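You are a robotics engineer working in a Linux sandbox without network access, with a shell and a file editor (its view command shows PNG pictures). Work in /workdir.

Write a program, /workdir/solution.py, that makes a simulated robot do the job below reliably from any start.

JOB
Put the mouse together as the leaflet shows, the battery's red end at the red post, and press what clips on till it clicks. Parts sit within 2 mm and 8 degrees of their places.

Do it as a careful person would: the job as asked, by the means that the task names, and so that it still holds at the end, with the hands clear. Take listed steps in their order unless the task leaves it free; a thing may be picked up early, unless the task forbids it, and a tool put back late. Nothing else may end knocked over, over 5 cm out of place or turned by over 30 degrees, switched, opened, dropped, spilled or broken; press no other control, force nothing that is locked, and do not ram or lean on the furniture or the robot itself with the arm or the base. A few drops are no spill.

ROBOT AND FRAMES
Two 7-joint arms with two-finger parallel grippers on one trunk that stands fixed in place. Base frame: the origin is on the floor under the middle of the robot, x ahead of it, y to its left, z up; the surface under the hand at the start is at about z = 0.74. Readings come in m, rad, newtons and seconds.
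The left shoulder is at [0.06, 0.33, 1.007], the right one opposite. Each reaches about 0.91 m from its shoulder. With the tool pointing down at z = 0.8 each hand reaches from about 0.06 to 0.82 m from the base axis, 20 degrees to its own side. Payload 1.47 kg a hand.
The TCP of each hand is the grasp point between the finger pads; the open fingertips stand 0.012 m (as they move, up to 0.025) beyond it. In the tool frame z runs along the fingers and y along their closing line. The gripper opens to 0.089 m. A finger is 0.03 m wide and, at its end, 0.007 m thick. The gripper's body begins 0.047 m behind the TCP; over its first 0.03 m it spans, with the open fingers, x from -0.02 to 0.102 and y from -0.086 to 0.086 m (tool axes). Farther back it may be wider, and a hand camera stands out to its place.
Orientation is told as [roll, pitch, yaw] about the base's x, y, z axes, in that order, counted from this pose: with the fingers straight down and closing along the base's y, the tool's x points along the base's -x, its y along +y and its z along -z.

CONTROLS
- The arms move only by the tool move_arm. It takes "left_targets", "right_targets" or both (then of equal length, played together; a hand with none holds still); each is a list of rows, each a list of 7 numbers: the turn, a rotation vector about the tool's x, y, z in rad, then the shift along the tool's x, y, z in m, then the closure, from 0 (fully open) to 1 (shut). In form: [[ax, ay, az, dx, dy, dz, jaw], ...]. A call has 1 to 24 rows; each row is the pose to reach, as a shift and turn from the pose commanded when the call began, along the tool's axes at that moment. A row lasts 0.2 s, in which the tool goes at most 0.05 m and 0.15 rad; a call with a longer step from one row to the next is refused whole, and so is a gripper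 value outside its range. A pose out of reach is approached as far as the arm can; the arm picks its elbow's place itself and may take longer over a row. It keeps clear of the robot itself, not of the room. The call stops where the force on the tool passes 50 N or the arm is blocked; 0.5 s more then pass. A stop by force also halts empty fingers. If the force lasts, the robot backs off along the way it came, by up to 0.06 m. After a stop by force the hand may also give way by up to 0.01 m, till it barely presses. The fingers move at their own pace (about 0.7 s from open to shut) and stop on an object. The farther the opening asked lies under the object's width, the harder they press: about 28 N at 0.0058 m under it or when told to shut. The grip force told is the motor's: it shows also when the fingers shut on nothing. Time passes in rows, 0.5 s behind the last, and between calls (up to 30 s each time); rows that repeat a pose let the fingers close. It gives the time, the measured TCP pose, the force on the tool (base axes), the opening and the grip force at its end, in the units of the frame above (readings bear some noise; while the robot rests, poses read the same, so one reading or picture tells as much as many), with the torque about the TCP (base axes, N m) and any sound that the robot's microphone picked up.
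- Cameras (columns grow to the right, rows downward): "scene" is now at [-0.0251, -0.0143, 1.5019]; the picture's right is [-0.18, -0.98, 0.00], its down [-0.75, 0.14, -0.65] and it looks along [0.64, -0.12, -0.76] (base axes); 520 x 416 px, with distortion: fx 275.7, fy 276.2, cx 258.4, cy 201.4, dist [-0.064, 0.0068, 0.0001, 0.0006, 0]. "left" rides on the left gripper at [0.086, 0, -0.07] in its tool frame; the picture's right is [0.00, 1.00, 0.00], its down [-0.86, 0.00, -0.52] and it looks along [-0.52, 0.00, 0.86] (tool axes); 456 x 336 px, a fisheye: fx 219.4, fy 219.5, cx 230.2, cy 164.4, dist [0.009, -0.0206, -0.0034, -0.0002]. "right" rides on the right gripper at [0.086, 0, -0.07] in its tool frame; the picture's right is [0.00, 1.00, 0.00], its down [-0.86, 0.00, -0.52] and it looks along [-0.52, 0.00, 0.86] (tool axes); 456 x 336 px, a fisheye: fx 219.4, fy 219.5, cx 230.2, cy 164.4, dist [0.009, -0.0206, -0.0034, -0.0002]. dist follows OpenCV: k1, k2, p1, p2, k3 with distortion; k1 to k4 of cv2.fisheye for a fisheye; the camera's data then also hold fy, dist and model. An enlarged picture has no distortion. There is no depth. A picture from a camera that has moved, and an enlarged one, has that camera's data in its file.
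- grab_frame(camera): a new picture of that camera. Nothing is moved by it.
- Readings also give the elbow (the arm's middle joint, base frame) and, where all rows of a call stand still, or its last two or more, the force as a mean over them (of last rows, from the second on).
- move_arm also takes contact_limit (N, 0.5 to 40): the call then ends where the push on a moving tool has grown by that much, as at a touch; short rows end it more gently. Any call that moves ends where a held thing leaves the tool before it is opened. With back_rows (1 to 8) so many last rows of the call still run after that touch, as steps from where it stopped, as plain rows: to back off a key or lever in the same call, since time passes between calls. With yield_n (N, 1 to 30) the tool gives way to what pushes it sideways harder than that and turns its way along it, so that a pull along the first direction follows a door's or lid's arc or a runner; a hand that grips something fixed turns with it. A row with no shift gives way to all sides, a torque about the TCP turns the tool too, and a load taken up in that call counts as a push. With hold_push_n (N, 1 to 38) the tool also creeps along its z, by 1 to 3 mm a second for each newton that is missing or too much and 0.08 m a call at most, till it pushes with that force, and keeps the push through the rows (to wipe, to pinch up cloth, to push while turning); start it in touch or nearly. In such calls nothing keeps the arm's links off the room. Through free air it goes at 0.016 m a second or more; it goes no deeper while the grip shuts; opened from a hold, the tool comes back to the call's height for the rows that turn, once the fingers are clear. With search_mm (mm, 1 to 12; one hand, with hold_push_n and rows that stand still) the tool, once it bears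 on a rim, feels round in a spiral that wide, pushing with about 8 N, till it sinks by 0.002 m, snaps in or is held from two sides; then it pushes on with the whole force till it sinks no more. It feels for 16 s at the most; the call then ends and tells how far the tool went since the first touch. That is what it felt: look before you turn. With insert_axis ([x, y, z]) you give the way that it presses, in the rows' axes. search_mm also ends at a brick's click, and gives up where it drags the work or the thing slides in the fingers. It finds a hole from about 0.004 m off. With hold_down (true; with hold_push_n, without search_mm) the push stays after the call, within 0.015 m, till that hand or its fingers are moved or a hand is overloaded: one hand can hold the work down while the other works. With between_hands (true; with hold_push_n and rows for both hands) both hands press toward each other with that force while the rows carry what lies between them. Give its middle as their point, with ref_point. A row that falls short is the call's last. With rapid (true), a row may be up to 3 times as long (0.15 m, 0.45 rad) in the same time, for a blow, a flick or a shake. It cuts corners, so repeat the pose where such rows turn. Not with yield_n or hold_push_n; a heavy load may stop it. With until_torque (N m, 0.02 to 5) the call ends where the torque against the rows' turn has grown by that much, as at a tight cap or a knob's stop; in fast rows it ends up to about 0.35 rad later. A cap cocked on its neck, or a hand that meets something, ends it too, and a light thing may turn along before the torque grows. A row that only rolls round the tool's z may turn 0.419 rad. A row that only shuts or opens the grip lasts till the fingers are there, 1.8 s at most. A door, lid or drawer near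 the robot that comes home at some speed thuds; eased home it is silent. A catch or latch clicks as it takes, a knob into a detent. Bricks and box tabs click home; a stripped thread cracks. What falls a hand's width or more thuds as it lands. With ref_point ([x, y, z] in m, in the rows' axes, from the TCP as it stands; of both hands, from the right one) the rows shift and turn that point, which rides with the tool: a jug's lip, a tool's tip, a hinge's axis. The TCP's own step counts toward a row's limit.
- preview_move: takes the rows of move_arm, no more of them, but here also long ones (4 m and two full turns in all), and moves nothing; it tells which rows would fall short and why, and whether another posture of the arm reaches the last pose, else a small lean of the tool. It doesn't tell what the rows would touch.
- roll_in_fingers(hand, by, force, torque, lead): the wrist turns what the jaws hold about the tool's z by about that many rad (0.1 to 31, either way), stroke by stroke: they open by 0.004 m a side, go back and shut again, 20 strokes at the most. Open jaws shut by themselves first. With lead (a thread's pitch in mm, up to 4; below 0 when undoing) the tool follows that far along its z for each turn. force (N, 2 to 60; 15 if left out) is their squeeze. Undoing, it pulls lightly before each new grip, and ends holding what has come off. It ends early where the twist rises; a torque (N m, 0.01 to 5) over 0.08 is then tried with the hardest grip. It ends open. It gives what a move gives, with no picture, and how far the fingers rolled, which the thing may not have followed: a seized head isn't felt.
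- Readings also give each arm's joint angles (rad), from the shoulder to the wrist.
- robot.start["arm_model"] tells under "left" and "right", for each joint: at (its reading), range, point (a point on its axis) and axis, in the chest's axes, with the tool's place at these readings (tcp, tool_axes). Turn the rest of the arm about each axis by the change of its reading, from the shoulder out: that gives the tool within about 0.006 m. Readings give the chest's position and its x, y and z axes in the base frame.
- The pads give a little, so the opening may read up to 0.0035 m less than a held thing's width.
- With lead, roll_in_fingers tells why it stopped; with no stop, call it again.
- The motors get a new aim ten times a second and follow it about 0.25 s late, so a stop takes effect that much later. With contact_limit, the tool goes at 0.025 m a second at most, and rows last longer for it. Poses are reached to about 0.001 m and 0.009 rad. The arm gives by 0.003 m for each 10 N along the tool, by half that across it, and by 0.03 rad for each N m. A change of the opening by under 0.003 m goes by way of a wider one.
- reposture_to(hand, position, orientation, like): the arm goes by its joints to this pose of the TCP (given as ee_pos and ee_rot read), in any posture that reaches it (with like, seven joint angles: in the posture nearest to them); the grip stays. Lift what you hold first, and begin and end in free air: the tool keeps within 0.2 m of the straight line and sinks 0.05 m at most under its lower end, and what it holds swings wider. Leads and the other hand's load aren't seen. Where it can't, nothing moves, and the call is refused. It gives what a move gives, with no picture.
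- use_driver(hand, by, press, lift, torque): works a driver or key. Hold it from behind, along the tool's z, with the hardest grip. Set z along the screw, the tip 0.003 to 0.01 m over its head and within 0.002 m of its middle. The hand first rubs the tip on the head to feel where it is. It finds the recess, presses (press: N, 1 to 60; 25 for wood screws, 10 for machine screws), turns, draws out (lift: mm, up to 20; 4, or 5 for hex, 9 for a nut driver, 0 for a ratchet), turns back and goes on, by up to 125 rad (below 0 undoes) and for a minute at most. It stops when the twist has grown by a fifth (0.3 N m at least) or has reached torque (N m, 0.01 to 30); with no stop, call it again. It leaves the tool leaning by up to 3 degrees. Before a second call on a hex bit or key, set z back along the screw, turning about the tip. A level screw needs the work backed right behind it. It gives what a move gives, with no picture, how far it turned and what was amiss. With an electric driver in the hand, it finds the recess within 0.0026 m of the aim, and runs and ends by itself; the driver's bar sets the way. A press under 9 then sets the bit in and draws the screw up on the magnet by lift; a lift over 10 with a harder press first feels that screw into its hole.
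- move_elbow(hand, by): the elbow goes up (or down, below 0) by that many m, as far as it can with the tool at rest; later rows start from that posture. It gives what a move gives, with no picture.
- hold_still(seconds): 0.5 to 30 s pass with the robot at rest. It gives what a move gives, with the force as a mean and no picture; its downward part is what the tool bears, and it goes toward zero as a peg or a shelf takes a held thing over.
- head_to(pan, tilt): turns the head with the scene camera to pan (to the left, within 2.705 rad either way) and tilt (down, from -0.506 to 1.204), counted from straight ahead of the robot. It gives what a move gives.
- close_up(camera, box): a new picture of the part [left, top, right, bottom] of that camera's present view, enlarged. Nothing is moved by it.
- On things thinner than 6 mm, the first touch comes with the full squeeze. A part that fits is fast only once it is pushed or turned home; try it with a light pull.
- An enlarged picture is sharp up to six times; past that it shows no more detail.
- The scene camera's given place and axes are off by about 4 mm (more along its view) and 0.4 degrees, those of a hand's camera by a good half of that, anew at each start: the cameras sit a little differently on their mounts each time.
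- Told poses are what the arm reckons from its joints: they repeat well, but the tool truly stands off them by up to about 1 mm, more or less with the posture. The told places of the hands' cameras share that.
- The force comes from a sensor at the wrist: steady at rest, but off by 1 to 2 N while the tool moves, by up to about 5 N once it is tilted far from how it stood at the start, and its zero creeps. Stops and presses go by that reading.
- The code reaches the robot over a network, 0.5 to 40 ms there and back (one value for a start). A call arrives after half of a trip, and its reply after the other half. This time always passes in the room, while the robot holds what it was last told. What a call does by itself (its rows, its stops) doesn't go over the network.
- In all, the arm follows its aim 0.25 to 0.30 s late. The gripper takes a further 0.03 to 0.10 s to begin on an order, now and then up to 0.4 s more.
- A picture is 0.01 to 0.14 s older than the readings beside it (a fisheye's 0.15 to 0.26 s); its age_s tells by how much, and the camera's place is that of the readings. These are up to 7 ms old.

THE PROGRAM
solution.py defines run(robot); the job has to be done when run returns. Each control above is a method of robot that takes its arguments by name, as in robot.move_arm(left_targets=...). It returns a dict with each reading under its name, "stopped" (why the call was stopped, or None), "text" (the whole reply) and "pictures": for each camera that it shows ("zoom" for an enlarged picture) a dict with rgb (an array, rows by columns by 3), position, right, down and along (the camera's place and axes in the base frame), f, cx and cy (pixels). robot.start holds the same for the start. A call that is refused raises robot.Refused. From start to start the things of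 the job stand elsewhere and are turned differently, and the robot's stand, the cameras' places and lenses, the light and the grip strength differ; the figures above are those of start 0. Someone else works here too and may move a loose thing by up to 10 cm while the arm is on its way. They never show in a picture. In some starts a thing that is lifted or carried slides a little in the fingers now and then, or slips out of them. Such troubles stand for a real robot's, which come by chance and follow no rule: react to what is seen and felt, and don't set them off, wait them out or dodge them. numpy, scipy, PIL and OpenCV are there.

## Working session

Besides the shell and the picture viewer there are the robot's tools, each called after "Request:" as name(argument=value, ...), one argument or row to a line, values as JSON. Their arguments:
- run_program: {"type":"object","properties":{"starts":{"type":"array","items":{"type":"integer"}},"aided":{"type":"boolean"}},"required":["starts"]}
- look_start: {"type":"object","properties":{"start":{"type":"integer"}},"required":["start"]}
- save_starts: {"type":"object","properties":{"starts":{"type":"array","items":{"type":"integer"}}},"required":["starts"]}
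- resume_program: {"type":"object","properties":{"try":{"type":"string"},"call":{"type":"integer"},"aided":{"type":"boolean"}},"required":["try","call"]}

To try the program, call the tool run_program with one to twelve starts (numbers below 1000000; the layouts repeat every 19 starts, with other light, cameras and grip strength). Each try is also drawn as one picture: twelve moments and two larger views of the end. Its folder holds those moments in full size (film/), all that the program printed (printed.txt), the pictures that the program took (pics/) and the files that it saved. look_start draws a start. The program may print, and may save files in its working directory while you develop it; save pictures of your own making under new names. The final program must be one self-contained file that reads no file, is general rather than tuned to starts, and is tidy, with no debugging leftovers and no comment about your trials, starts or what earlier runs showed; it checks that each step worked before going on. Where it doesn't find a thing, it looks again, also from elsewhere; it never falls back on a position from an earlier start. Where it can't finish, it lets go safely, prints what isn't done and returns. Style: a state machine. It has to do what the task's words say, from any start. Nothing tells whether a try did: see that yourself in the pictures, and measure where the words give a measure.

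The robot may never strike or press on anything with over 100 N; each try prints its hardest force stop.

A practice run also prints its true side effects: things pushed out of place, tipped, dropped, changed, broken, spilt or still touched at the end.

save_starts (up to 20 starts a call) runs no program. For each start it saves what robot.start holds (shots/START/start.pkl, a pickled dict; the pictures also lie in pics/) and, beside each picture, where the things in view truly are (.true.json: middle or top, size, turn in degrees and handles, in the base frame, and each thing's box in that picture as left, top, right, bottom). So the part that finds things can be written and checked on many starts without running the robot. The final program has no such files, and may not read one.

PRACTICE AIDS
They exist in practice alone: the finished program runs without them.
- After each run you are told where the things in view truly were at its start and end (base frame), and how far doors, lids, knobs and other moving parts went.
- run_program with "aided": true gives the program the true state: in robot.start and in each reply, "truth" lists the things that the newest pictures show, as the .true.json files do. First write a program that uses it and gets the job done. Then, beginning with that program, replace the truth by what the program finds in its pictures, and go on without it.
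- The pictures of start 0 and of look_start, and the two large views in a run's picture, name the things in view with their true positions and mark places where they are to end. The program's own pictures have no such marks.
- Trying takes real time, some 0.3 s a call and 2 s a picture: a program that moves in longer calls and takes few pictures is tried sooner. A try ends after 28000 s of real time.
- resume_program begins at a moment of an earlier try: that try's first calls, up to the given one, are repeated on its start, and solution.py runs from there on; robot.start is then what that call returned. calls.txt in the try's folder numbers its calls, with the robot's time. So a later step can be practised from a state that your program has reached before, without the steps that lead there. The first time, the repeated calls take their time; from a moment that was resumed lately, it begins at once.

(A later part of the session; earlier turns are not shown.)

```bash
cd /workdir; cat src/h_hands.py src/i_job.py; cat dev/wrap.py; cat dev/go.sh dev/build.sh
```

```text
# ---------------------------------------------------------------- taking and placing

SQUEEZE = 6.5  # how far under a part's width the fingers are told to shut
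HOVER = 30.

Load = collections.namedtuple('Load', 'arm part held width')


class Hands:
    """Takes parts, carries them, lets them go and presses on them."""

    def __init__(self, rig, pilot, eyes):
        self.rig, self.pilot, self.eyes, self.load = rig, pilot, eyes, None

    def sight(self, arm, thing, pose, play, axes=np.eye(3), point=None, half=None):
        """Corrects a pose that is nearly known by one picture from where the hand is."""
        kind, screens = thing.kind, self.pilot.world.screens(thing)
        point = apply(pose, kind.mesh.centre) if point is None else point
        view = self.eyes.hand_view(arm, point, half or kind.mesh.radius + 10)
        guesses = [judge(kind, fit(kind.mesh, pose, [view], play, reaches, screens, kind.paints, axes), [view], screens)
                   for reaches in ((6, 4, 3, 3), (20, 14, 10, 6, 4, 3, 3))]
        return guesses[guesses[1].score > guesses[0].score + 0.3]

    def take(self, part, transfer):
        arm, kind, world = transfer.arm, part.kind, self.pilot.world
        goal = transfer.source @ transfer.held
        standoff = max(tip_of(transfer.width) - apply(inverse(transfer.held), kind.mesh.hull)[:, 2].min(), 5) + 3
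        arm.jaw = transfer.width + 2 * transfer.gaps[0]
        self.pilot.travel(arm, arm.within_reach(moved(goal @ shift(z=-standoff - HOVER / 2), HOVER / 2 * EZ), 4), rest=5)
        seen = self.sight(arm, part, transfer.source, (1, 1, 0.2, 0.003, 0.003, 0.03))
        if seen.score < 0:
            raise Failure(f'the {kind.name} is not where it was seen')
        part.pose, goal = seen.pose, seen.pose @ transfer.held
        arm.go(goal @ shift(z=-standoff - 4), stride=8)
        arm.run([goal], stride=2.5, rest=1, contact_limit=4.)
        if np.linalg.norm(goal[:3, 3] - arm.pose[:3, 3]) > 1.5:
            raise Failure(f'the fingers met something on their way to the {kind.name}')
        corners = apply(goal, finger_corners(transfer.width))
        if (corners[:, 2] - world.floor(corners)).min() < 0.6:
            arm.run([moved(goal, -1.2 * EZ)], stride=0.6, contact_limit=2.)
        else:
            arm.settle(goal, goal[:3, [0, 2]].T, 0.45, 4)
        arm.jaw = max(transfer.width - SQUEEZE, 0)
        stopped = arm.run([arm.aim], rest=2)
        if stopped or not transfer.width - 3.5 < arm.opening < transfer.width + 1.5:
            raise Failure(f'the fingers shut to {arm.opening:.1f} mm on the {kind.name}, not to {transfer.width:.1f} mm')
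        slip = (inverse(goal) @ arm.pose)[:3, 3]
        self.load, part.pose = Load(arm, part, transfer.held @ shift(slip[0], 0, slip[2]), arm.opening), None
        arm.go(moved(arm.aim, 8 * EZ), stride=4)
        arm.go(arm.within_reach(moved(arm.aim, HOVER * EZ), 4), stride=15)

    def carry(self, target, site):
        """Brings the load over its target and looks at both; the target as it then appears."""
        (arm, part, held, width), world = self.load, self.pilot.world
        hull = apply(inverse(held), part.kind.mesh.hull)
        hover = arm.within_reach(moved(target @ held, (site.entry + HOVER) * EZ), 4)
        self.pilot.travel(arm, hover, load=[(hull.min(0), hull.max(0))], rest=5)
        if arm.opening < width - 2:
            raise Failure(f'the {part.kind.name} has slipped out of the fingers')
        seen = self.sight(arm, part, arm.pose @ inverse(held), (0.4, 0.2, 0.6, 0.01, 0.05, 0.01), arm.pose[:3, :3])
        if seen.score < 0:
            raise Failure(f'the {part.kind.name} does not sit in the fingers as it should')
        self.load = self.load._replace(held=inverse(seen.pose) @ arm.pose)
        if site.support is None:
            return target
        part.pose = seen.pose
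        support = self.sight(arm, site.support, site.support.pose, (0.7, 0.7, 0.2, 1e-3, 1e-3, 0.004),
                             point=apply(target, part.kind.mesh.centre), half=40)
        part.pose = None
        return support.pose @ inverse(site.support.pose) @ target

    def lower(self, target, site):
        """Lowers the load on to its target; by how much it stays above that."""
        arm, part, held, _ = self.load
        goal, lift = target @ held, target[2, 3] - site.rest[2, 3]
        arm.go(moved(goal, (max(site.entry - lift, 0) + 3) * EZ), stride=8, rest=1)
        bottom = moved(goal, -0.8 * EZ) if lift < 0.5 else goal
        for _ in range(3):
            stopped = arm.run([bottom], stride=1, rest=1, contact_limit=4.)
            left = arm.pose[2, 3] - goal[2, 3]
            if not stopped or left < 0.6 or left + lift > site.entry - 0.3:
                break
        return left

    def release(self, gap):
        """Opens the fingers a little and draws them back."""
        arm, part, held, width = self.load
        part.pose, part.sure, self.load = arm.pose @ inverse(held), False, None
        arm.aim = moved(arm.aim, np.clip(arm.force[2] * 0.3 - 0.2, 0, 3) * EZ) if False else arm.aim
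        arm.set_jaw(width + 0.5 + 2 * gap, rest=3)
        self.withdraw(arm)

    def withdraw(self, arm):
        start = arm.aim
        arm.go(start @ shift(z=-10), stride=4)
        arm.go(arm.within_reach(moved(start @ shift(z=-HOVER), HOVER / 2 * EZ), 4), stride=12, rest=5)

    def press(self, part, spot, force):
        """Presses down on a part with shut fingers, whose tips have this frame on the mat; the replies' words."""
        points = apply(inverse(spot) @ part.pose, part.kind.cloud)
        top = points[(np.abs(points[:, :2]) < [13, 7.1]).all(1), 2].max()
        poses = [spot @ frame(tool_axes(heading), (0, 0, top + tip_of(0))) for heading in (0, np.pi)]
        costs = np.array([Planner.reach_costs(arm, poses) + 0.5 * (arm is not self.pilot.out) for arm in self.rig.arms])
        a, k = np.unravel_index(costs.argmin(), costs.shape)
        arm, goal = self.rig.arms[a], poses[k]
        arm.jaw = 0
        self.pilot.travel(arm, moved(goal, HOVER * EZ))
        arm.go(moved(goal, 3 * EZ), stride=10, rest=1)
        arm.run([moved(goal, -8 * EZ)], stride=1, contact_limit=3.)
        arm.run([arm.aim], rest=14, hold_push_n=force)
        self.withdraw(arm)


# ---------------------------------------------------------------- the job

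class Step:
    """One part to go in.

    The seat is given in the frame of the base, or of the part that it goes on.  The part starts into its seat at the
    entry height, and it may be let go up to the drop above it.
    """

    def __init__(self, kind, seat, entry, drop=0., on=None, press=None):
        self.part, self.seat, self.entry, self.drop, self.on, self.press = Thing(kind), seat, entry, drop, on, press

    def site(self, world):
        support = self.on.part if self.on else world.base
        seat = support.pose @ self.seat
        return Site([(moved(seat, lift * EZ), 0.35 * lift) for lift in np.arange(0, self.drop + 0.1)], (), seat, support, self.entry)


def leaflet_steps():
    lens = Step(LENS, shift(17, 0, 4), 5)
    board = Step(CIRCUIT_BOARD, shift(29.1, 0, 9), 10)
    return [Step(RECEIVER, shift(-29, 14, 4), 5), Step(BATTERY, shift(-21.5, 0, 11), 12, drop=4),
            *(Step(WEIGHT, shift(-5, side * 17, 12.5), 5) for side in (1, -1)), lens, board,
            *(Step(SWITCH, shift(3.95, side * 13.03, 1.6), 3, on=board) for side in (1, -1)),
            Step(WHEEL, shift(10, 0, 13), 5, drop=1, on=board), Step(BUTTON, shift(0, 0, 6.6), 7, on=lens),
            *(Step(cover, shift(z=4), 8.5, drop=5, press=shift(21.6, side * 27.4) @ turn(EZ, 90 * DEG))
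              for cover, side in ((PINK_COVER, 1), (GREY_COVER, -1))),
            Step(PALM_SHELL, shift(z=4), 5, press=shift(-18) @ turn(EZ, 90 * DEG))]


class Assembly:
    """The state machine: each state is a method that returns the next state."""

    TRIES = 8

    def __init__(self, robot):
        self.rig = Rig(robot)
        self.pilot = Pilot(self.rig)
        self.eyes = Eyes(self.rig, self.pilot)
        self.scout, self.hands = Scout(self.rig, self.pilot, self.eyes), Hands(self.rig, self.pilot, self.eyes)
        self.steps, self.done, self.failures = leaflet_steps(), 0, 0
        self.world = self.planner = self.transfer = self.target = None

    @property
    def step(self):
        return self.steps[self.done]

    def run(self, state=None):
        state = state or self.get_ready
        while state:
            try:
                state = state()
            except Failure as failure:
                print(f'{state.__name__}: {failure}')
                self.failures += 1
                state = self.recover if self.failures < self.TRIES else self.give_up

    def nearest_arm(self, point):
        return min(self.rig.arms, key=lambda arm: np.linalg.norm(point - arm.shoulder) - 40 * (arm is self.pilot.out))

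    def get_ready(self):
        self.pilot.start()
        view = self.scout.find_station()
        self.world = self.scout.world
        self.world.parts, self.planner = [step.part for step in self.steps], Planner(self.world, self.rig.arms)
        self.scout.survey(self.world.parts, view)
        return self.calibrate

    def calibrate(self):
        for arm in sorted(self.rig.arms, key=lambda arm: np.linalg.norm(self.world.base.middle - arm.shoulder)):
            if arm not in self.eyes.calibrated:
                self.eyes.calibrate(arm)
        return self.next_step

    def next_step(self):
        self.failures = 0
        return self.locate if self.done < len(self.steps) else self.finish

    def find(self):
        self.pilot.park()
        self.scout.survey([self.step.part], self.scout.overview(self.world.station, ROAM))
        if self.step.part.pose is None:
            raise Failure(f'the {self.step.part.kind.name} is not to be seen')
        return self.locate

    def locate(self):
        part = self.step.part
        if part.pose is None:
            return self.find
        if not self.scout.locate(part, self.nearest_arm(part.middle)):
            part.pose = None
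            raise Failure(f'the {part.kind.name} is not where it was thought to be')
        return self.plan

    def plan(self):
        part = self.step.part
        self.site = self.step.site(self.world)
        transfers = self.planner.transfers(part, [self.site])
        if not transfers:
            raise Failure(f'no way is found to take the {part.kind.name} to its seat')
        self.transfer = transfers[0]
        return self.take

    def take(self):
        self.hands.take(self.step.part, self.transfer)
        return self.carry

    def carry(self):
        self.target = self.hands.carry(self.transfer.target, self.transfer.site)
        return self.place

    def place(self):
        left = self.hands.lower(self.target, self.transfer.site)
        if left > 1.2:
            raise Failure(f'the {self.step.part.kind.name} stays {left:.1f} mm above its place')
        self.hands.release(self.transfer.gaps[1])
        return self.check if self.transfer.site is self.site else self.locate

    def check(self):
        step, part = self.step, self.step.part
        seen = self.hands.sight(self.pilot.out, part, part.kind.nearest(self.site.rest, part.pose), (1, 1, 1, 0.03, 0.03, 0.03))
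        self.seen = seen
        part.pose = self.site.rest
        if step.press is not None:
            self.hands.press(part, self.world.base.pose @ step.press, 20.)
            self.hands.sight(self.pilot.out, part, self.site.rest, (1, 1, 1, 0.03, 0.03, 0.03))
        self.done += 1
        return self.next_step

    def recover(self):
        return None

    def give_up(self):
        return None

    def finish(self):
        self.pilot.park()
        print('The mouse is put together.')


# ---- dev only
import pickle, time, traceback
np.set_printoptions(suppress=True, precision=2, linewidth=200)
LOG = []
T0 = time.time()
def pack(v): return dict(jpg=cv2.imencode('.jpg', np.clip(v.rgb * .8, 0, 255).astype('u1'), [1, 96, cv2.IMWRITE_JPEG_SAMPLING_FACTOR, cv2.IMWRITE_JPEG_SAMPLING_FACTOR_444])[1], focal=v.focal, centre=v.centre, pose=v.pose.copy(), fingers=[p for _, p in v.screens])
def wstate(w): return None if w is None else dict(station=w.station, leaflet=w.leaflet, base=w.base.pose, parts=[(p.kind.name, p.pose) for p in w.parts])
def note(*a): print('[%4.0f]' % (time.time() - T0), *a, flush=True)
CTX = dict(tag='', calls=0)
def _patch():
    hv, sv, call = Eyes.hand_view, Eyes.scene_view, Rig.call
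    def hand_view(self, arm, point, half):
        v = hv(self, arm, point, half)
        LOG.append(dict(tag=CTX['tag'], call=CTX['calls'], side=arm.side, tool=arm.pose, opening=arm.opening, point=point, world=wstate(self.pilot.world), truth=self.rig.readings.get('truth'), **pack(v))); return v
    def scene_view(self, boxes):
        v = sv(self, boxes); LOG.append(dict(tag='scene', call=CTX['calls'], world=wstate(self.pilot.world), truth=self.rig.readings.get('truth'), **pack(v))); return v
    def call2(self, control, **a):
        r = call(self, control, **a); CTX['calls'] += 1
        for line in r['text'].split('\n'):
            if any(x in line.lower() for x in ('sound', 'heard', 'click', 'microph', 'thud')): note('   call', CTX['calls'], line[:200])
        if r['stopped'] and 'changed by as much' not in r['stopped']: note('   call', CTX['calls'], 'stopped:', r['stopped'])
        return r
    Eyes.hand_view, Eyes.scene_view, Rig.call = hand_view, scene_view, call2
_patch()
def save_log(): pickle.dump(LOG, open('log.pkl', 'wb'))
def local(w, pose):
    q = inverse(w.station) @ pose
    return '%s e%s' % (q[:3, 3], np.round(Rotation.from_matrix(q[:3, :3]).as_euler('xyz') / DEG, 1))
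KIND = {k.name: k for k in list(globals().values()) if isinstance(k, Kind)}
SNAPS = {}
def snapshot(m, state):
    if m.world is None or m.hands.load: return
    SNAPS[CTX['calls']] = dict(state=state, world=wstate(m.world), sure=[p.sure for p in m.world.parts], done=m.done, arms=[(a.mount, a.bias, a.aim, a.jaw) for a in m.rig.arms],
        out=m.pilot.out and m.pilot.out.side, gains=dict(m.eyes.gains), fix=m.eyes.scene_fix, cal=[a.side for a in m.eyes.calibrated])
def resumed(robot, run, call):
    s = int(run.split('start')[1]); now = dict(robot.start); first = pickle.load(open(f'/workdir/shots/{s % 19}/start.pkl', 'rb'))
    D = pickle.load(open(f'/workdir/runs/{run}/snaps.pkl', 'rb')); S = D[call]; CTX['calls'] = call; SNAPS.update({k: v for k, v in D.items() if k == 'start' or k < call})
    class R:
        start = {**D['start'], **{k: v for k, v in now.items() if k not in ('pictures', 'chest position', 'chest axes', 'arm_model')}}
        def __getattr__(self, n): return getattr(robot, n)
    m = Assembly(R()); w = World(S['world']['station'], S['world']['leaflet']); w.parts = [x.part for x in m.steps]
    for p, (_, q), sure in zip(w.parts, S['world']['parts'], S['sure']): p.pose = q; p.sure = sure
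    for a, v in zip(m.rig.arms, S['arms']): a.mount, a.bias, a.aim, a.jaw = v
    m.world = m.scout.world = m.pilot.world = w; m.planner = Planner(w, m.rig.arms); m.done = S['done']; side = {a.side: a for a in m.rig.arms}
    m.pilot.out = side.get(S['out']); m.eyes.gains, m.eyes.scene_fix, m.eyes.calibrated = S['gains'], S['fix'], [side[x] for x in S['cal']]
    return m, getattr(m, S['state'])
def say(t, m):
    a, b = t.source @ t.held, t.target @ t.held
    return '%s>%s c%.1f w%.1f lean %.0f/%.0f gaps %s lift %.0f' % (t.arm.side[0], 'SEAT' if t.site.entry else ('rim' if t.site.support else 'mat') + str(np.round(-t.target[2, :3], 1)), t.cost, t.width, np.arccos(min(1, -a[2, 2])) / DEG, np.arccos(min(1, -b[2, 2])) / DEG, t.gaps, t.target[2, 3] - t.site.rest[2, 3])
def _patch2():
    def state(name):
        f = getattr(Assembly, name)
        @functools.wraps(f)
        def g(m):
            CTX['tag'] = '%d %s' % (m.done, name); n = len(LOG); c = CTX['calls']
            if name in ('next_step', 'locate', 'find', 'recover'): snapshot(m, name)
            if name == 'next_step': note('=== step', m.done, m.step.part.kind.name if m.done < 13 else '', 'call', c); save_log()
            if name == 'next_step' and m.done >= CTX.get('stop', 99): return None
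            nxt = f(m)
            if name == 'locate' and m.done < 13 and m.step.part.pose is not None:
                p = m.step.part; note('  located', len(LOG) - n, local(m.world, p.pose), 'gap %.2f' % m.world.gap_under(p.kind, p.pose))
                for l in LOG[n:]: l['after'] = wstate(m.world)
            if name == 'plan' and m.transfer: note('  plan', say(m.transfer, m))
            if name == 'calibrate':
                for a in m.rig.arms: d = inverse(MOUNT) @ a.mount; note('cal', a.side, d[:3, 3], rotvec(d) / DEG, a.bias, m.world.station[:3, 3], rotvec(m.world.station) / DEG)
            return nxt
        setattr(Assembly, name, g)
    for name in ('get_ready', 'calibrate', 'next_step', 'find', 'locate', 'plan', 'take', 'carry', 'place', 'check', 'press', 'recover', 'give_up', 'finish'):
        if hasattr(Assembly, name): state(name)
    sight, run, shut = Hands.sight, Arm.run, None
    def sight2(self, arm, thing, pose, *a, **k):
        g = sight(self, arm, thing, pose, *a, **k); c = thing.kind.mesh.centre; w = self.pilot.world
        R = arm.pose[:3, :3] if self.load and thing is self.load.part else w.station[:3, :3]
        note('    sight', CTX['tag'], thing.kind.name, 'score %.1f' % g.score, 'shift', (apply(g.pose, c) - apply(pose, c)) @ R, 'turn', rotvec(g.pose @ inverse(pose)) @ R / DEG, 'open %.1f' % arm.opening)
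        LOG[-1]['fit'] = (thing.kind.name, g.pose); LOG[-1]['prior'] = pose; return g
    def run2(self, poses, *a, **k):
        r = run(self, poses, *a, **k)
        if ('contact_limit' in k or 'hold_push_n' in k):
            R = CTX['m'].world.station[:3, :3]; note('      touch' if r else '      free ', CTX['calls'], 'miss', (self.pose[:3, 3] - poses[-1][:3, 3]) @ R, 'F', self.force @ R, k.get('hold_push_n', ''))
        return r
    Hands.sight, Arm.run = sight2, run2
_patch2()
def save_log():
    pickle.dump(LOG, open('log.pkl', 'wb')); pickle.dump(SNAPS, open('snaps.pkl', 'wb'))
def run(robot):
    try:
        if RESUME: m, state = resumed(robot, *RESUME)
        else: m, state = Assembly(robot), None; SNAPS['start'] = dict(robot.start)
        CTX['m'] = m; m.run(state)
        LOG.append(dict(tag='end', world=wstate(m.world)))
    except Exception: traceback.print_exc()
    save_log(); note('end')
RESUME = None
#!/bin/bash
# usage: dev/go.sh ["python statements"]  -> solution.py with the dev wrapper
cd /workdir; (cat src/*.py dev/wrap.py; echo "$1") > solution.py; python -m py_compile solution.py && echo built
#!/bin/bash
# usage: dev/build.sh [dev/eN.py]  -> solution.py
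cd /workdir; cat src/*.py "$@" > solution.py
```

```bash
cd /workdir; cat src/a_geometry.py src/b_models.py
```

```text
"""Assembles the wireless mouse of the leaflet with two arms.

Every part is found with the hand cameras by fitting its shape to the edges of
several enlarged pictures.  A planner picks a grip that clears the neighbours
both where the part lies and where it belongs; a part that lies the wrong way up
or out of reach is set down and taken again first.  A state machine runs the
steps, and each step is checked before the next begins.

Lengths are in millimetres, except in the calls to the robot.
"""
import collections
import functools
import itertools

import cv2
import numpy as np
from scipy.interpolate import CubicSpline
from scipy.ndimage import minimum_filter1d
from scipy.spatial import ConvexHull, cKDTree
from scipy.spatial.transform import Rotation

# ---------------------------------------------------------------- geometry

DEG = np.pi / 180
EX, EY, EZ = np.eye(3)


def unit(v):
    v = np.asarray(v, float)
    return v / np.maximum(np.linalg.norm(v, axis=-1, keepdims=True), 1e-12)


def wrap(angle):
    return (angle + np.pi) % (2 * np.pi) - np.pi


def rot(vector):
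    return cv2.Rodrigues(np.asarray(vector, float))[0]


def rotvec(matrix):
    return Rotation.from_matrix(matrix[:3, :3]).as_rotvec()


def angle_of(matrix):
    return np.arccos(np.clip((np.trace(matrix[:3, :3]) - 1) / 2, -1, 1))


def frame(rotation=None, origin=(0, 0, 0)):
    pose = np.eye(4)
    if rotation is not None:
        pose[:3, :3] = rotation
    pose[:3, 3] = origin
    return pose


def shift(x=0., y=0., z=0.):
    return frame(None, (x, y, z))


def turn(axis, angle):
    return frame(rot(np.asarray(axis, float) * angle))


def inverse(pose):
    return frame(pose[:3, :3].T, -pose[:3, :3].T @ pose[:3, 3])


def apply(pose, points):
    return np.asarray(points, float) @ pose[:3, :3].T + pose[:3, 3]


def moved(pose, by):
    return shift(*by) @ pose


def twisted(pose, vector, about):
    """The pose turned by a rotation vector about a point."""
    about = np.asarray(about, float)
    return shift(*about) @ frame(rot(vector)) @ shift(*-about) @ pose


def blend(a, b, share):
    return frame(rot(share * rotvec(b @ inverse(a))) @ a[:3, :3], a[:3, 3] + share * (b[:3, 3] - a[:3, 3]))


def turn_between(a, b):
    """The shortest rotation vector that takes direction a to direction b."""
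    a, b = unit(a), unit(b)
    axis = np.cross(a, b)
    if np.linalg.norm(axis) < 1e-9 and a @ b < 0:
        axis = np.cross(a, EX if abs(a[0]) < 0.9 else EY)
    return unit(axis) * np.arccos(np.clip(a @ b, -1, 1))


def all_round(count):
    """Directions spread evenly over the sphere."""
    k = np.arange(count) + 0.5
    z = 1 - 2 * k / count
    return np.c_[np.sqrt(1 - z * z) * np.cos(2.39996 * k), np.sqrt(1 - z * z) * np.sin(2.39996 * k), z]


# ---------------------------------------------------------------- meshes

UNSEEN = -1  # paint of faces whose edges are not to be looked for
NO_RIM = -1


def ring(outline, z):
    return np.c_[outline, np.full(len(outline), z)]


def circle(radius, x=0., y=0., count=32):
    a = np.arange(count) * 2 * np.pi / count
    return np.c_[x + radius * np.cos(a), y + radius * np.sin(a)]


def oblong(half_x, half_y, x=0., y=0., corner=0.):
    signs = np.array([[1, 1], [-1, 1], [-1, -1], [1, -1]])
    if not corner:
        return signs * [half_x, half_y] + [x, y]
    arcs = [(k + np.linspace(0, 1, 5)) * np.pi / 2 for k in range(4)]
    return np.vstack([s * [half_x - corner, half_y - corner] + corner * np.c_[np.cos(a), np.sin(a)]
                      for s, a in zip(signs, arcs)]) + [x, y]


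def loft(rings, paints=0, caps=None, pose=None):
    """A closed surface through rings of equal point count: (points, triangles, paint of each triangle)."""
    n, bands = len(rings[0]), len(rings) - 1
    paints = np.broadcast_to(paints if np.ndim(paints) == 2 else np.reshape(paints, (-1, 1)), (bands, n))
    caps = (paints[0, 0], paints[-1, 0]) if caps is None else caps
    i = np.arange(n)
    j = (i + 1) % n
    triangles, paint = [], []
    for k in range(bands):
        a, b = k * n, (k + 1) * n
        triangles += [np.c_[a + i, a + j, b + j], np.c_[a + i, b + j, b + i]]
        paint += 2 * list(paints[k])
    m = np.arange(1, n // 2 + 1)
    cap = np.vstack([np.c_[m - 1, m, n - m], np.c_[m, n - m - 1, n - m]])
    cap = cap[(cap[:, 0] < cap[:, 1]) & (cap[:, 1] < cap[:, 2])]
    triangles += [cap[:, ::-1], cap + bands * n]
    paint += [caps[0]] * len(cap) + [caps[1]] * len(cap)
    points, triangles = np.vstack(rings), np.vstack(triangles)
    if pose is not None:
        points = apply(pose, points)
    if np.linalg.det(points[triangles]).sum() < 0:
        triangles = triangles[:, ::-1]
    return points, triangles, np.array(paint)


def prism(outline, low, high, paint=0, pose=None):
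    return loft([ring(outline, low), ring(outline, high)], paint, pose=pose)


def block(x0, x1, y0, y1, z0, z1, paint=0):
    return prism(oblong(abs(x1 - x0) / 2, abs(y1 - y0) / 2, (x0 + x1) / 2, (y0 + y1) / 2), z0, z1, paint)


def spread_along(ends, lengths, spacing):
    """Evenly spaced points on a chain of segments, with the segment that each lies on."""
    reach = np.cumsum(lengths)
    at = np.arange(spacing / 2, reach[-1], spacing)
    k = np.searchsorted(reach, at)
    return k, ends[k, 1] + ((reach[k] - at) / lengths[k])[:, None] * (ends[k, 0] - ends[k, 1])


class Mesh:
    """Closed surfaces, and loops drawn on them, with the edges that a picture may show."""

    def __init__(self, surfaces, loops=()):
        points, triangles, paints, count = [], [], [], 0
        for p, t, paint in surfaces:
            points.append(p)
            triangles.append(t + count)
            paints.append(paint)
            count += len(p)
        self.triangles, self.paint = np.vstack(triangles), np.concatenate(paints)
        ends = self.triangles[:, [0, 1, 1, 2, 2, 0]].reshape(-1, 2)
        order = np.argsort(ends.min(1) * count + ends.max(1), kind='stable')
        edges, sides = ends[order[::2]], order.reshape(-1, 2) // 3
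        drawn = []
        for loop in loops:
            i = count + np.arange(len(loop))
            drawn.append(np.c_[i, np.roll(i, -1)])
            points.append(loop)
            count += len(loop)
        self.points = np.vstack(points).astype(float)
        a, b, c = self.points[self.triangles].transpose(1, 0, 2)
        self.normals = unit(np.cross(b - a, c - a))
        keep = (self.paint[sides] != UNSEEN).all(1)
        self.edges, self.sides = edges[keep], sides[keep]
        bend = (self.normals[self.sides[:, 0]] * self.normals[self.sides[:, 1]]).sum(1)
        self.crease = (bend < np.cos(35 * DEG)) | (self.paint[self.sides[:, 0]] != self.paint[self.sides[:, 1]])
        self.drawn = np.vstack(drawn) if drawn else np.zeros((0, 2), int)
        self.centre = (self.points.min(0) + self.points.max(0)) / 2
        self.radius = np.linalg.norm(self.points - self.centre, axis=1).max()
        self.hull = self.points[ConvexHull(self.points).vertices]
        self.sketches = {}

    def facing(self, eye):
        return ((eye - self.points[self.triangles[:, 0]]) * self.normals).sum(1) > 0

    def hides(self, points, eye, slack=0.4):
        """Which points lie behind the mesh as seen from the eye (all in the mesh's frame)."""
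        hidden = np.zeros(len(points), bool)
        if not len(points):
            return hidden
        axes = rot(turn_between(EZ, points.mean(0) - eye))
        faces, rays = ((self.points - eye) @ axes)[self.triangles[self.facing(eye)]], (points - eye) @ axes
        flat, x, y = faces[..., :2] / np.maximum(faces[..., 2:], 1e-3), *(rays[:, :2] / np.maximum(rays[:, 2:], 1e-3)).T[..., None]
        unbounded = 1e9 * (faces[..., 2].min(1, keepdims=True) < 1)
        low, high = flat.min(1) - unbounded, flat.max(1) + unbounded
        i, f = np.nonzero((x >= low[:, 0]) & (x <= high[:, 0]) & (y >= low[:, 1]) & (y <= high[:, 1]))
        planes = np.cross(faces[:, [2, 0, 1]], faces[:, [1, 2, 0]])
        parts = (planes[f] * rays[i, None]).sum(2)
        volumes = (planes[:, 0] * faces[:, 0]).sum(1)
        hidden[i[(parts > 0).all(1) & (volumes[f] < parts.sum(1) * (1 - slack / np.abs(rays[i, 2])))]] = True
        return hidden

    def outline(self, eye, spacing):
        """Evenly spread points on the edges seen from the eye, their directions, and for a rim the paint within it."""
        front = self.facing(eye)[self.sides]
        rim = front[:, 0] != front[:, 1]
        shown = rim | (self.crease & front[:, 0])
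        ends = np.where(front[:, :1], self.edges, self.edges[:, ::-1])
        ends = self.points[np.vstack([ends[shown], self.drawn])]
        paint = np.where(rim, self.paint[np.where(front[:, 0], *self.sides.T)], NO_RIM)
        paint = np.r_[paint[shown], np.full(len(self.drawn), NO_RIM)]
        length = np.linalg.norm(unit(ends[:, 1] - eye) - unit(ends[:, 0] - eye), axis=1)
        k, points = spread_along(ends, length, spacing)
        seen = ~self.hides(points, eye)
        return points[seen], unit(ends[k, 1] - ends[k, 0])[seen], paint[k][seen]

    def sketch(self, eye):
        """A rough outline, remembered for each direction of view."""
        key = tuple(np.round(unit(eye - self.centre) * 6).astype(int))
        if key not in self.sketches:
            direction = unit(np.add(key, (0.02, 0.03, 0.01)))
            self.sketches[key] = self.outline(self.centre + 20 * self.radius * direction, 1 / 200)
        return self.sketches[key]

    def cloud(self, spacing=1.):
        """Points on the surface, so far apart, and close together along its creases."""
        a, b, c = self.points[self.triangles].transpose(1, 0, 2)
        area = np.cumsum(np.linalg.norm(np.cross(b - a, c - a), axis=1) / 2)
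        k = np.searchsorted(area, np.arange(0.5, area[-1], spacing ** 2))
        u, v = (np.arange(len(k))[:, None] * [0.7548777, 0.5698403] % 1).T
        u, v = np.where(u + v > 1, [1 - u, 1 - v], [u, v])[..., None]
        ends = self.points[self.edges[self.crease]]
        creases = spread_along(ends, np.linalg.norm(ends[:, 1] - ends[:, 0], axis=1), min(0.6 * spacing, 1.5))[1]
        return np.vstack([a[k] + u * (b - a)[k] + v * (c - a)[k], creases])


# ---------------------------------------------------------------- the parts

# A paint is a range of log(red / green), log(blue / green) and log(brightness against the mat).
PAINTS = {
    'pink': ((0.50, 0.95), (0.03, 0.35), (-1.0, 0.8)),
    'red': ((0.80, 1.60), (-0.45, 0.00), (-0.8, 0.8)),
    'blue': ((-0.90, -0.25), (0.40, 1.00), (-0.9, 0.7)),
    'yellow': ((0.12, 0.35), (-1.90, -1.00), (-0.6, 0.8)),
    'brass': ((-0.08, 0.35), (-1.40, -0.50), (-0.8, 0.8)),
    'green': ((-0.90, -0.48), (-0.60, -0.32), (-0.7, 0.3)),
    'grey': ((-0.05, 0.04), (-0.01, 0.07), (-0.7, 0.3)),
    'white': ((-0.06, 0.05), (-0.18, 0.01), (-0.35, 0.8)),
    'black': ((-0.12, 0.10), (-0.16, 0.12), (-3.0, -0.9)),
}
UPRIGHT = [(0, 0, -1)]
ON_EDGE = turn(EX, 90 * DEG)

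# A way to set a part down: the side that is down when it is let go and when it has come to rest, and the cost.  So that
# a finger can reach below the part, it may be set at the rim of the mat, with one of its ledges outward, a margin inside.
Laying = collections.namedtuple('Laying', 'down rest cost ledges margin', defaults=(0., (), 1.5))
STANDING = Laying(-EZ, -EZ, ledges=(EX, EY))


class Kind:
    """A sort of thing: its shape and paints, where fingers can pinch it and which sides it rests on."""

    def __init__(self, name, surfaces, loops=(), bulk=(), paints=(), pinches=(), downs=UPRIGHT, axis=EZ, folds=1,
                 flip=None, marks=(), layings=(STANDING,), spacing=1.):
        self.name, self.surfaces, self.mesh, self.pinches = name, surfaces, Mesh(surfaces, loops), pinches
        self.paints, self.marks, self.layings = paints, marks, layings
        self.cloud = Mesh([*surfaces, *bulk]).cloud(spacing)
        self.sparse = self.cloud[np.unique(np.round(self.cloud * 5 / self.mesh.radius), axis=0, return_index=True)[1]]
        self.sparse = np.vstack([self.sparse, self.mesh.hull])
        self.walls = ConvexHull(self.sparse).equations
        self.downs, self.axis, self.round = unit(downs), axis, folds > 2
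        self.symmetries = [turn(axis, 2 * np.pi * k / folds) for k in range(folds)]
        if flip is not None:
            self.symmetries += [pose @ turn(flip, np.pi) for pose in self.symmetries]

    def folds_about(self, down):
        """How often the thing looks the same in a full turn about the vertical while this side is down."""
        return sum(np.linalg.norm(same[:3, :3] @ down - down) < 0.01 for same in self.symmetries)

    def nearest(self, pose, to):
        """The pose that looks the same as this one and is turned least from the other."""
        if self.round:
            pose = min((pose @ same for same in self.symmetries), key=lambda p: angle_of(inverse(to) @ p))
            return frame(rot(turn_between(to[:3, :3] @ self.axis, pose[:3, :3] @ self.axis)) @ to[:3, :3], pose[:3, 3])
        return min((pose @ same for same in self.symmetries), key=lambda p: angle_of(inverse(to) @ p))

    def levelled(self, pose):
        """The pose of a round part, rolled so that its first pinch is level."""
        axis = pose[:3, :3] @ self.axis
        if not self.round or abs(axis[2]) > 0.99:
            return pose
        across, level = pose[:3, :3] @ next(a for a, _ in self.pinches if a @ self.axis == 0), np.cross(axis, EZ)
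        return pose @ turn(self.axis, np.arctan2(np.cross(across, level) @ axis, across @ level))

    def apart(self, pose, other):
        """Distance between the middles and angle between the attitudes of two poses."""
        pose = self.nearest(pose, other)
        middles = apply(pose, self.mesh.centre), apply(other, self.mesh.centre)
        return np.linalg.norm(middles[0] - middles[1]), angle_of(inverse(other) @ pose)

    def alike(self, pose, other):
        distance, angle = self.apart(pose, other)
        return distance < 0.3 * self.mesh.radius and angle < 20 * DEG

    def depth(self, points):
        """How deep points, given in the thing's frame, lie inside its hull."""
        return -(points @ self.walls[:, :3].T + self.walls[:, 3]).max(1)


def pinch(axis, x, y, z):
    """The two faces of a box across an axis, as points; a single number stands for plus and minus that."""
    spans = [span if np.ndim(span) else (-span, span) for span in (x, y, z)]
    lines = [np.linspace(low, high, 1 + int(min(np.ceil(high - low), 12))) for low, high in spans]
    return axis, [np.array(list(itertools.product(*[[spans[k][end]] if axis[k] else lines[k] for k in range(3)])))
                  for end in (0, 1)]


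def turned(profile, paints=0, x=0., y=0., count=24, pose=None):
    return loft([ring(circle(radius, x, y, count), z) for radius, z in profile], paints, pose=pose)


def rounded(half_x, half_y, corner, profile):
    return loft([ring(oblong(half_x - inset, half_y - inset, corner=corner - inset / 2), z) for inset, z in profile])


def arc(a, b, power, start, end, count):
    angles = np.linspace(start, end, count)
    rays = np.c_[np.cos(angles), np.sin(angles)]
    return rays * [a, b] * (np.abs(rays) ** power).sum(1, keepdims=True) ** (-1 / power)


def pocket(shape):
    return loft([ring(shape(grown), z) for grown, z in ((1.3, 3.5), (1.3, 9), (1, 9), (0.73, 9), (0, 8.27), (0, 4))],
                [UNSEEN, UNSEEN, 0, 0, 0], caps=(UNSEEN, 0))


def fork(x, y, paint=0):
    prong = np.array([[5, 11.5], [5, 16.3], [3.16, 16.3], [1.83, 14.2], [1.83, 11.5]])
    return [block(x - 5, x + 5, y - 1.53, y + 1.53, 0, 11.5, paint)] + [
        prism(prong * [side, 1] + [x, 0], -y - 1.53, -y + 1.53, paint, ON_EDGE) for side in (1, -1)]


def make_base():
    plate, sole = (arc(a, b, 2.78, 0, 2 * np.pi, 65)[:-1] for a, b in ((56.2, 25.2), (59.9, 29)))
    nose = np.array([[51, 17], [51, 19.3], [55, 17], [58, 12.8], [60, 4], [57, 4]])
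    surfaces = [block(4.1, 6.6, -4, 4, 9, 15.9), block(-49.25, -47.2, -4, 4, 9, 14.35),
                prism(nose, -7.2, 7.2, UNSEEN, ON_EDGE), prism(sole, 0, 3.4, UNSEEN),
                pocket(lambda e: oblong(25.6 + e, 7.4 + e, -21.5)), pocket(lambda e: oblong(6.26 + e, 8.26 + e, 17)),
                pocket(lambda e: oblong(6.26 + e, 2.5 + e, -29, 14))]
    for side in (1, -1):
        surfaces += [block(-25, 25, side * 29.56, side * 37.4, 0, 3.35), block(side * 60.6, side * 68.43, -11, 11, 0, 3.35),
                     turned([(2.2, 9), (2.2, 17.95), (1.2, 19.1)], 0, 14.5, side * 15, 16),
                     pocket(lambda e: circle(6.26 + e, -5, side * 17))]
    bulk = [prism(plate, 4, 9), prism(sole, 0, 4), prism(nose, -7.2, 7.2, pose=ON_EDGE)]
    return Kind('base', surfaces, [ring(plate, 9)], bulk)


def make_circuit_board():
    surfaces = [prism(np.array([[-21, -21], [7, -21], [21, -14], [21, 14], [7, 21], [-21, 21]]), 0, 1.55)]
    loops = [ring(oblong(4, 5.45, -12.1), 1.55)]
    for side in (1, -1):
        surfaces += fork(10, side * 5.3, 1) + [loft([
            ring(oblong(6.63 + grown, 3.12 + grown, 3.95, side * 13.03), z)
            for grown, z in ((1.55, 1.55), (1.55, 4.6), (0.82, 4.6), (0, 3.78), (0, 1.56))], 1)]
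        loops.append(ring(circle(2.5, -14.6, side * 15, 24), 1.55))
    return Kind('circuit board', surfaces, loops, paints=['green'], downs=UPRIGHT + [(-0.5, 0, 1)],
                pinches=[pinch(EY, (5, 15), 6.83, (2, 13)), pinch(EY, (-21, 7), 21, (0, 1.55))])


def make_cover(colour, side):
    share = np.linspace(0, 1, 13)
    stations = 8.55 + 49.4 * np.sin(share * 0.45 * np.pi) / np.sin(0.45 * np.pi)
    sizes = CubicSpline(np.linspace(0, 1, 5), [(29, 31.8), (28.06, 27.2), (25.07, 21.53), (19.63, 15.78), (12.76, 9.4)])
    rings = []
    for x, size in zip(stations, sizes(share)):
        walls = [arc(a, b, 2.62, 0, np.arctan2((1 - (7.65 / a) ** 2.62) ** (1 / 2.62), 7.65 / a), 10)
                 for a, b in (size, size - 1.88)]
        rings.append(np.c_[np.full(20, x), np.vstack([walls[0], walls[1][::-1]])] * [1, side, 1])
    tube = turned([(2.35, 7.2), (2.35, 6.7), (3.62, 6.7), (3.62, 25)], 1, 14.5, side * 15, 16)
    rear, nose = rings[0][:10], rings[-1]
    aslant = [(rot(EZ * -side * yaw * DEG) @ EX, [rear[side * rear[:, 1] > least], nose]) for yaw, least in ((4, 25), (18, 27.5))]
    on_side, on_tube, on_back, toppling = unit(np.array(
        [(-0.07, -0.986, -0.154), (-0.141, -0.428, -0.893), (0.23, 0.77, 0.6), (0, -0.7, 0.7)]) * [1, side, 1])
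    return Kind(f'{colour} cover', [loft(rings, [[0] * 10 + [1] * 9 + [0]]), tube], paints=[colour, 'black'],
                pinches=[(EX, [rings[0], nose]), *aslant], downs=[on_side, on_tube, on_back],
                layings=[Laying(on_side, on_side), Laying(on_tube, on_tube, 0., [-EX], -1.8), Laying(toppling, on_side, 3.)])


def make_palm_shell():
    rings = []
    for x in 8.4 - 68.26 * np.sin(np.linspace(0, np.pi / 2, 14)):
        u = x / 60
        a = 29.08 * (1 - abs(u) ** 2.71) ** (1 / 2.71)
        b = (32.86 - 6.31 * u - 0.57 * u * u) * (1 - abs(u) ** 2.16) ** (1 / 2.16)
        walls = arc(a, b, 2.62, 0, np.pi, 21), arc(max(a - 1.9, 1), max(b - 1.9, 0.5), 2.62, np.pi, 0, 21)
        rings.append(np.c_[np.full(42, x), np.vstack(walls)])
    return Kind('palm shell', [loft(rings, [[0] * 21 + [1] * 20 + [0]])], paints=['pink', 'black'],
                pinches=[pinch(EY, (-18, 8), 29, (0, 8))],
                downs=UPRIGHT + [(-0.1, 0, 1), (1, 0, 0)])


ALL_SIDES = UPRIGHT + [EX, EY, EZ]
BASE = make_base()
RECEIVER = Kind('receiver', [block(-6, 6, -2.1, 2.1, 0, 9.9, 1),
                             rounded(7, 3.05, 1.1, [(0.8, 9.9), (0, 10.7), (0, 16.2), (0.8, 17)])],
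                paints=['blue'], downs=UPRIGHT + [(1, 0, -0.09), (0, 1, -0.09), EZ], folds=2,
                pinches=[pinch(EY, 6, 3.05, (10.7, 16.2)), pinch(EX, 7, 2, (10.7, 16.2)), pinch(EZ, 6, 2.1, (0, 17))])
BATTERY = Kind('battery', [turned([(6.95, -24.75), (6.95, 12.2), (6.95, 23.3), (2.5, 23.3), (2.5, 24.75)], [0, 1, 2, 2],
                                  pose=turn(EY, 90 * DEG))],
               paints=['black', 'red'], axis=EX, folds=12, pinches=[pinch(EY, (-24, 23), 6.95, 0), pinch(EX, 24.75, 1.5, 1.5)])
WEIGHT = Kind('weight', [turned([(5.3, -8.5), (6, -7.8), (6, 7.8), (5.3, 8.5)])], paints=['brass'],
              downs=UPRIGHT + [EY], folds=12, flip=EX, pinches=[pinch(EX, 6, 0, 7.8), pinch(EZ, 3.5, 3.5, 8.5)])
LENS = Kind('lens', [block(-6, 6, -8, 8, 0, 4.1), block(-3.4, 3.4, -4.95, 4.95, 4.1, 13.4)], paints=['yellow'],
            downs=UPRIGHT + [(1, 0, 0.28), (0, 1, 0.33), EZ], folds=2,
            pinches=[pinch(EY, 3.4, 4.95, (4.1, 13.4)), pinch(EX, 3.4, 4.95, (4.1, 13.4)),
                     pinch(EY, 6, 8, (0, 4.1)), pinch(EX, 6, 8, (0, 4.1)), pinch(EZ, 3.4, 4.95, (0, 13.4))])
CIRCUIT_BOARD = make_circuit_board()
SWITCH = Kind('microswitch', [block(-6.35, 6.35, -2.85, 2.85, 0, 9), block(-1.3, 1.3, -0.7, 0.7, 9, 9.5)],
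              paints=['red'], marks=[((0, 0, 9.3), (0, 0, 1), 'white')], downs=ALL_SIDES, folds=2,
              pinches=[pinch(axis, 6.35, 2.85, (0, 9)) for axis in (EX, EY, EZ)])
WHEEL = Kind('scroll wheel', [turned([(9.35, -3.3), (10, -2.7), (10, 2.7), (9.35, 3.3)], count=36, pose=ON_EDGE),
                              turned([(1.5, -6.9), (1.5, 6.9)], count=12, pose=ON_EDGE)],
             paints=['grey'], downs=UPRIGHT + [(0, 1, -0.45)], axis=EY, folds=12, flip=EZ,
             pinches=[(EY, [apply(ON_EDGE, ring(circle(9.3), z)) for z in (3.3, -3.3)]), pinch(EX, 10, 2.7, 0)])
BUTTON = Kind('speed button', [rounded(6.55, 7.25, 2.1, [(0, 0), (0, 7.2), (0.4, 7.6), (0, 8), (0, 23.05), (1.05, 24.1)])],
              [ring(oblong(4.4, 5.9), 0)], paints=['white'], downs=ALL_SIDES, folds=2,
              pinches=[pinch(EY, 4.5, 7.25, (0, 23)), pinch(EX, 6.55, 5.2, (0, 23)), pinch(EZ, 5, 6, (0, 24.1))])
PINK_COVER, GREY_COVER, PALM_SHELL = make_cover('pink', 1), make_cover('grey', -1), make_palm_shell()

# The project board carries the base in its middle, with the nose along x, and a few stands.
MAT = (-300, 300, -175, 115)
MAT_HEIGHT, BASKET_HEIGHT, SHIRT_HEIGHT = 11., 49., 82.
BASKETS = [(-616, -319, -206, 36), (319, 616, -206, 36)]
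LEAFLET_WIDTH, LEAFLET_LENGTH, LEAFLET_SLOPE = 422., 302., 62 * DEG
PROJECT_BOARD = Kind('project board', [block(*MAT, -MAT_HEIGHT, 0)], spacing=100)
LEAFLET = Mesh([block(-LEAFLET_WIDTH / 2, LEAFLET_WIDTH / 2, 0, LEAFLET_LENGTH, -5, 0)])
LEAFLET_LEAN = shift(z=2.4 - MAT_HEIGHT) @ turn(EX, LEAFLET_SLOPE)
STAND_PIN = Kind('stand pin', [turned([(3.9, 0), (3.9, 6.6), (2.1, 6.6), (2.1, 11.9), (1.1, 13)], count=16)], folds=12)
RAIL = Kind('rail', [block(-2, 2, -17, 17, 0, 8)])
BAR = Kind('bar', [block(-14, 14, -1.3, 1.3, 0, 3)])
STANDS = [(STAND_PIN, shift(194.6, 45)), (STAND_PIN, shift(194.6, -5)), (RAIL, shift(-142, -95)), (RAIL, shift(-118, -95)),
          (BAR, shift(-212, 74.7)), (BAR, shift(-212, 57.3)), (Kind('holder', [block(-14.8, 14.8, -9, 9, 0, 5)]), shift(-125, 70)),
          (Kind('wheel stand', fork(0, 5.3) + fork(0, -5.3)), shift(125, 65))]
ON_STANDS = {CIRCUIT_BOARD: shift(-130, -95, 8), WHEEL: shift(125, 65, 13)}
STATION = Mesh([block(*MAT, -MAT_HEIGHT, 0)] + [(apply(pose, points), triangles, paint) for kind, pose in [(BASE, shift())] + STANDS
                                               for points, triangles, paint in kind.surfaces])
```

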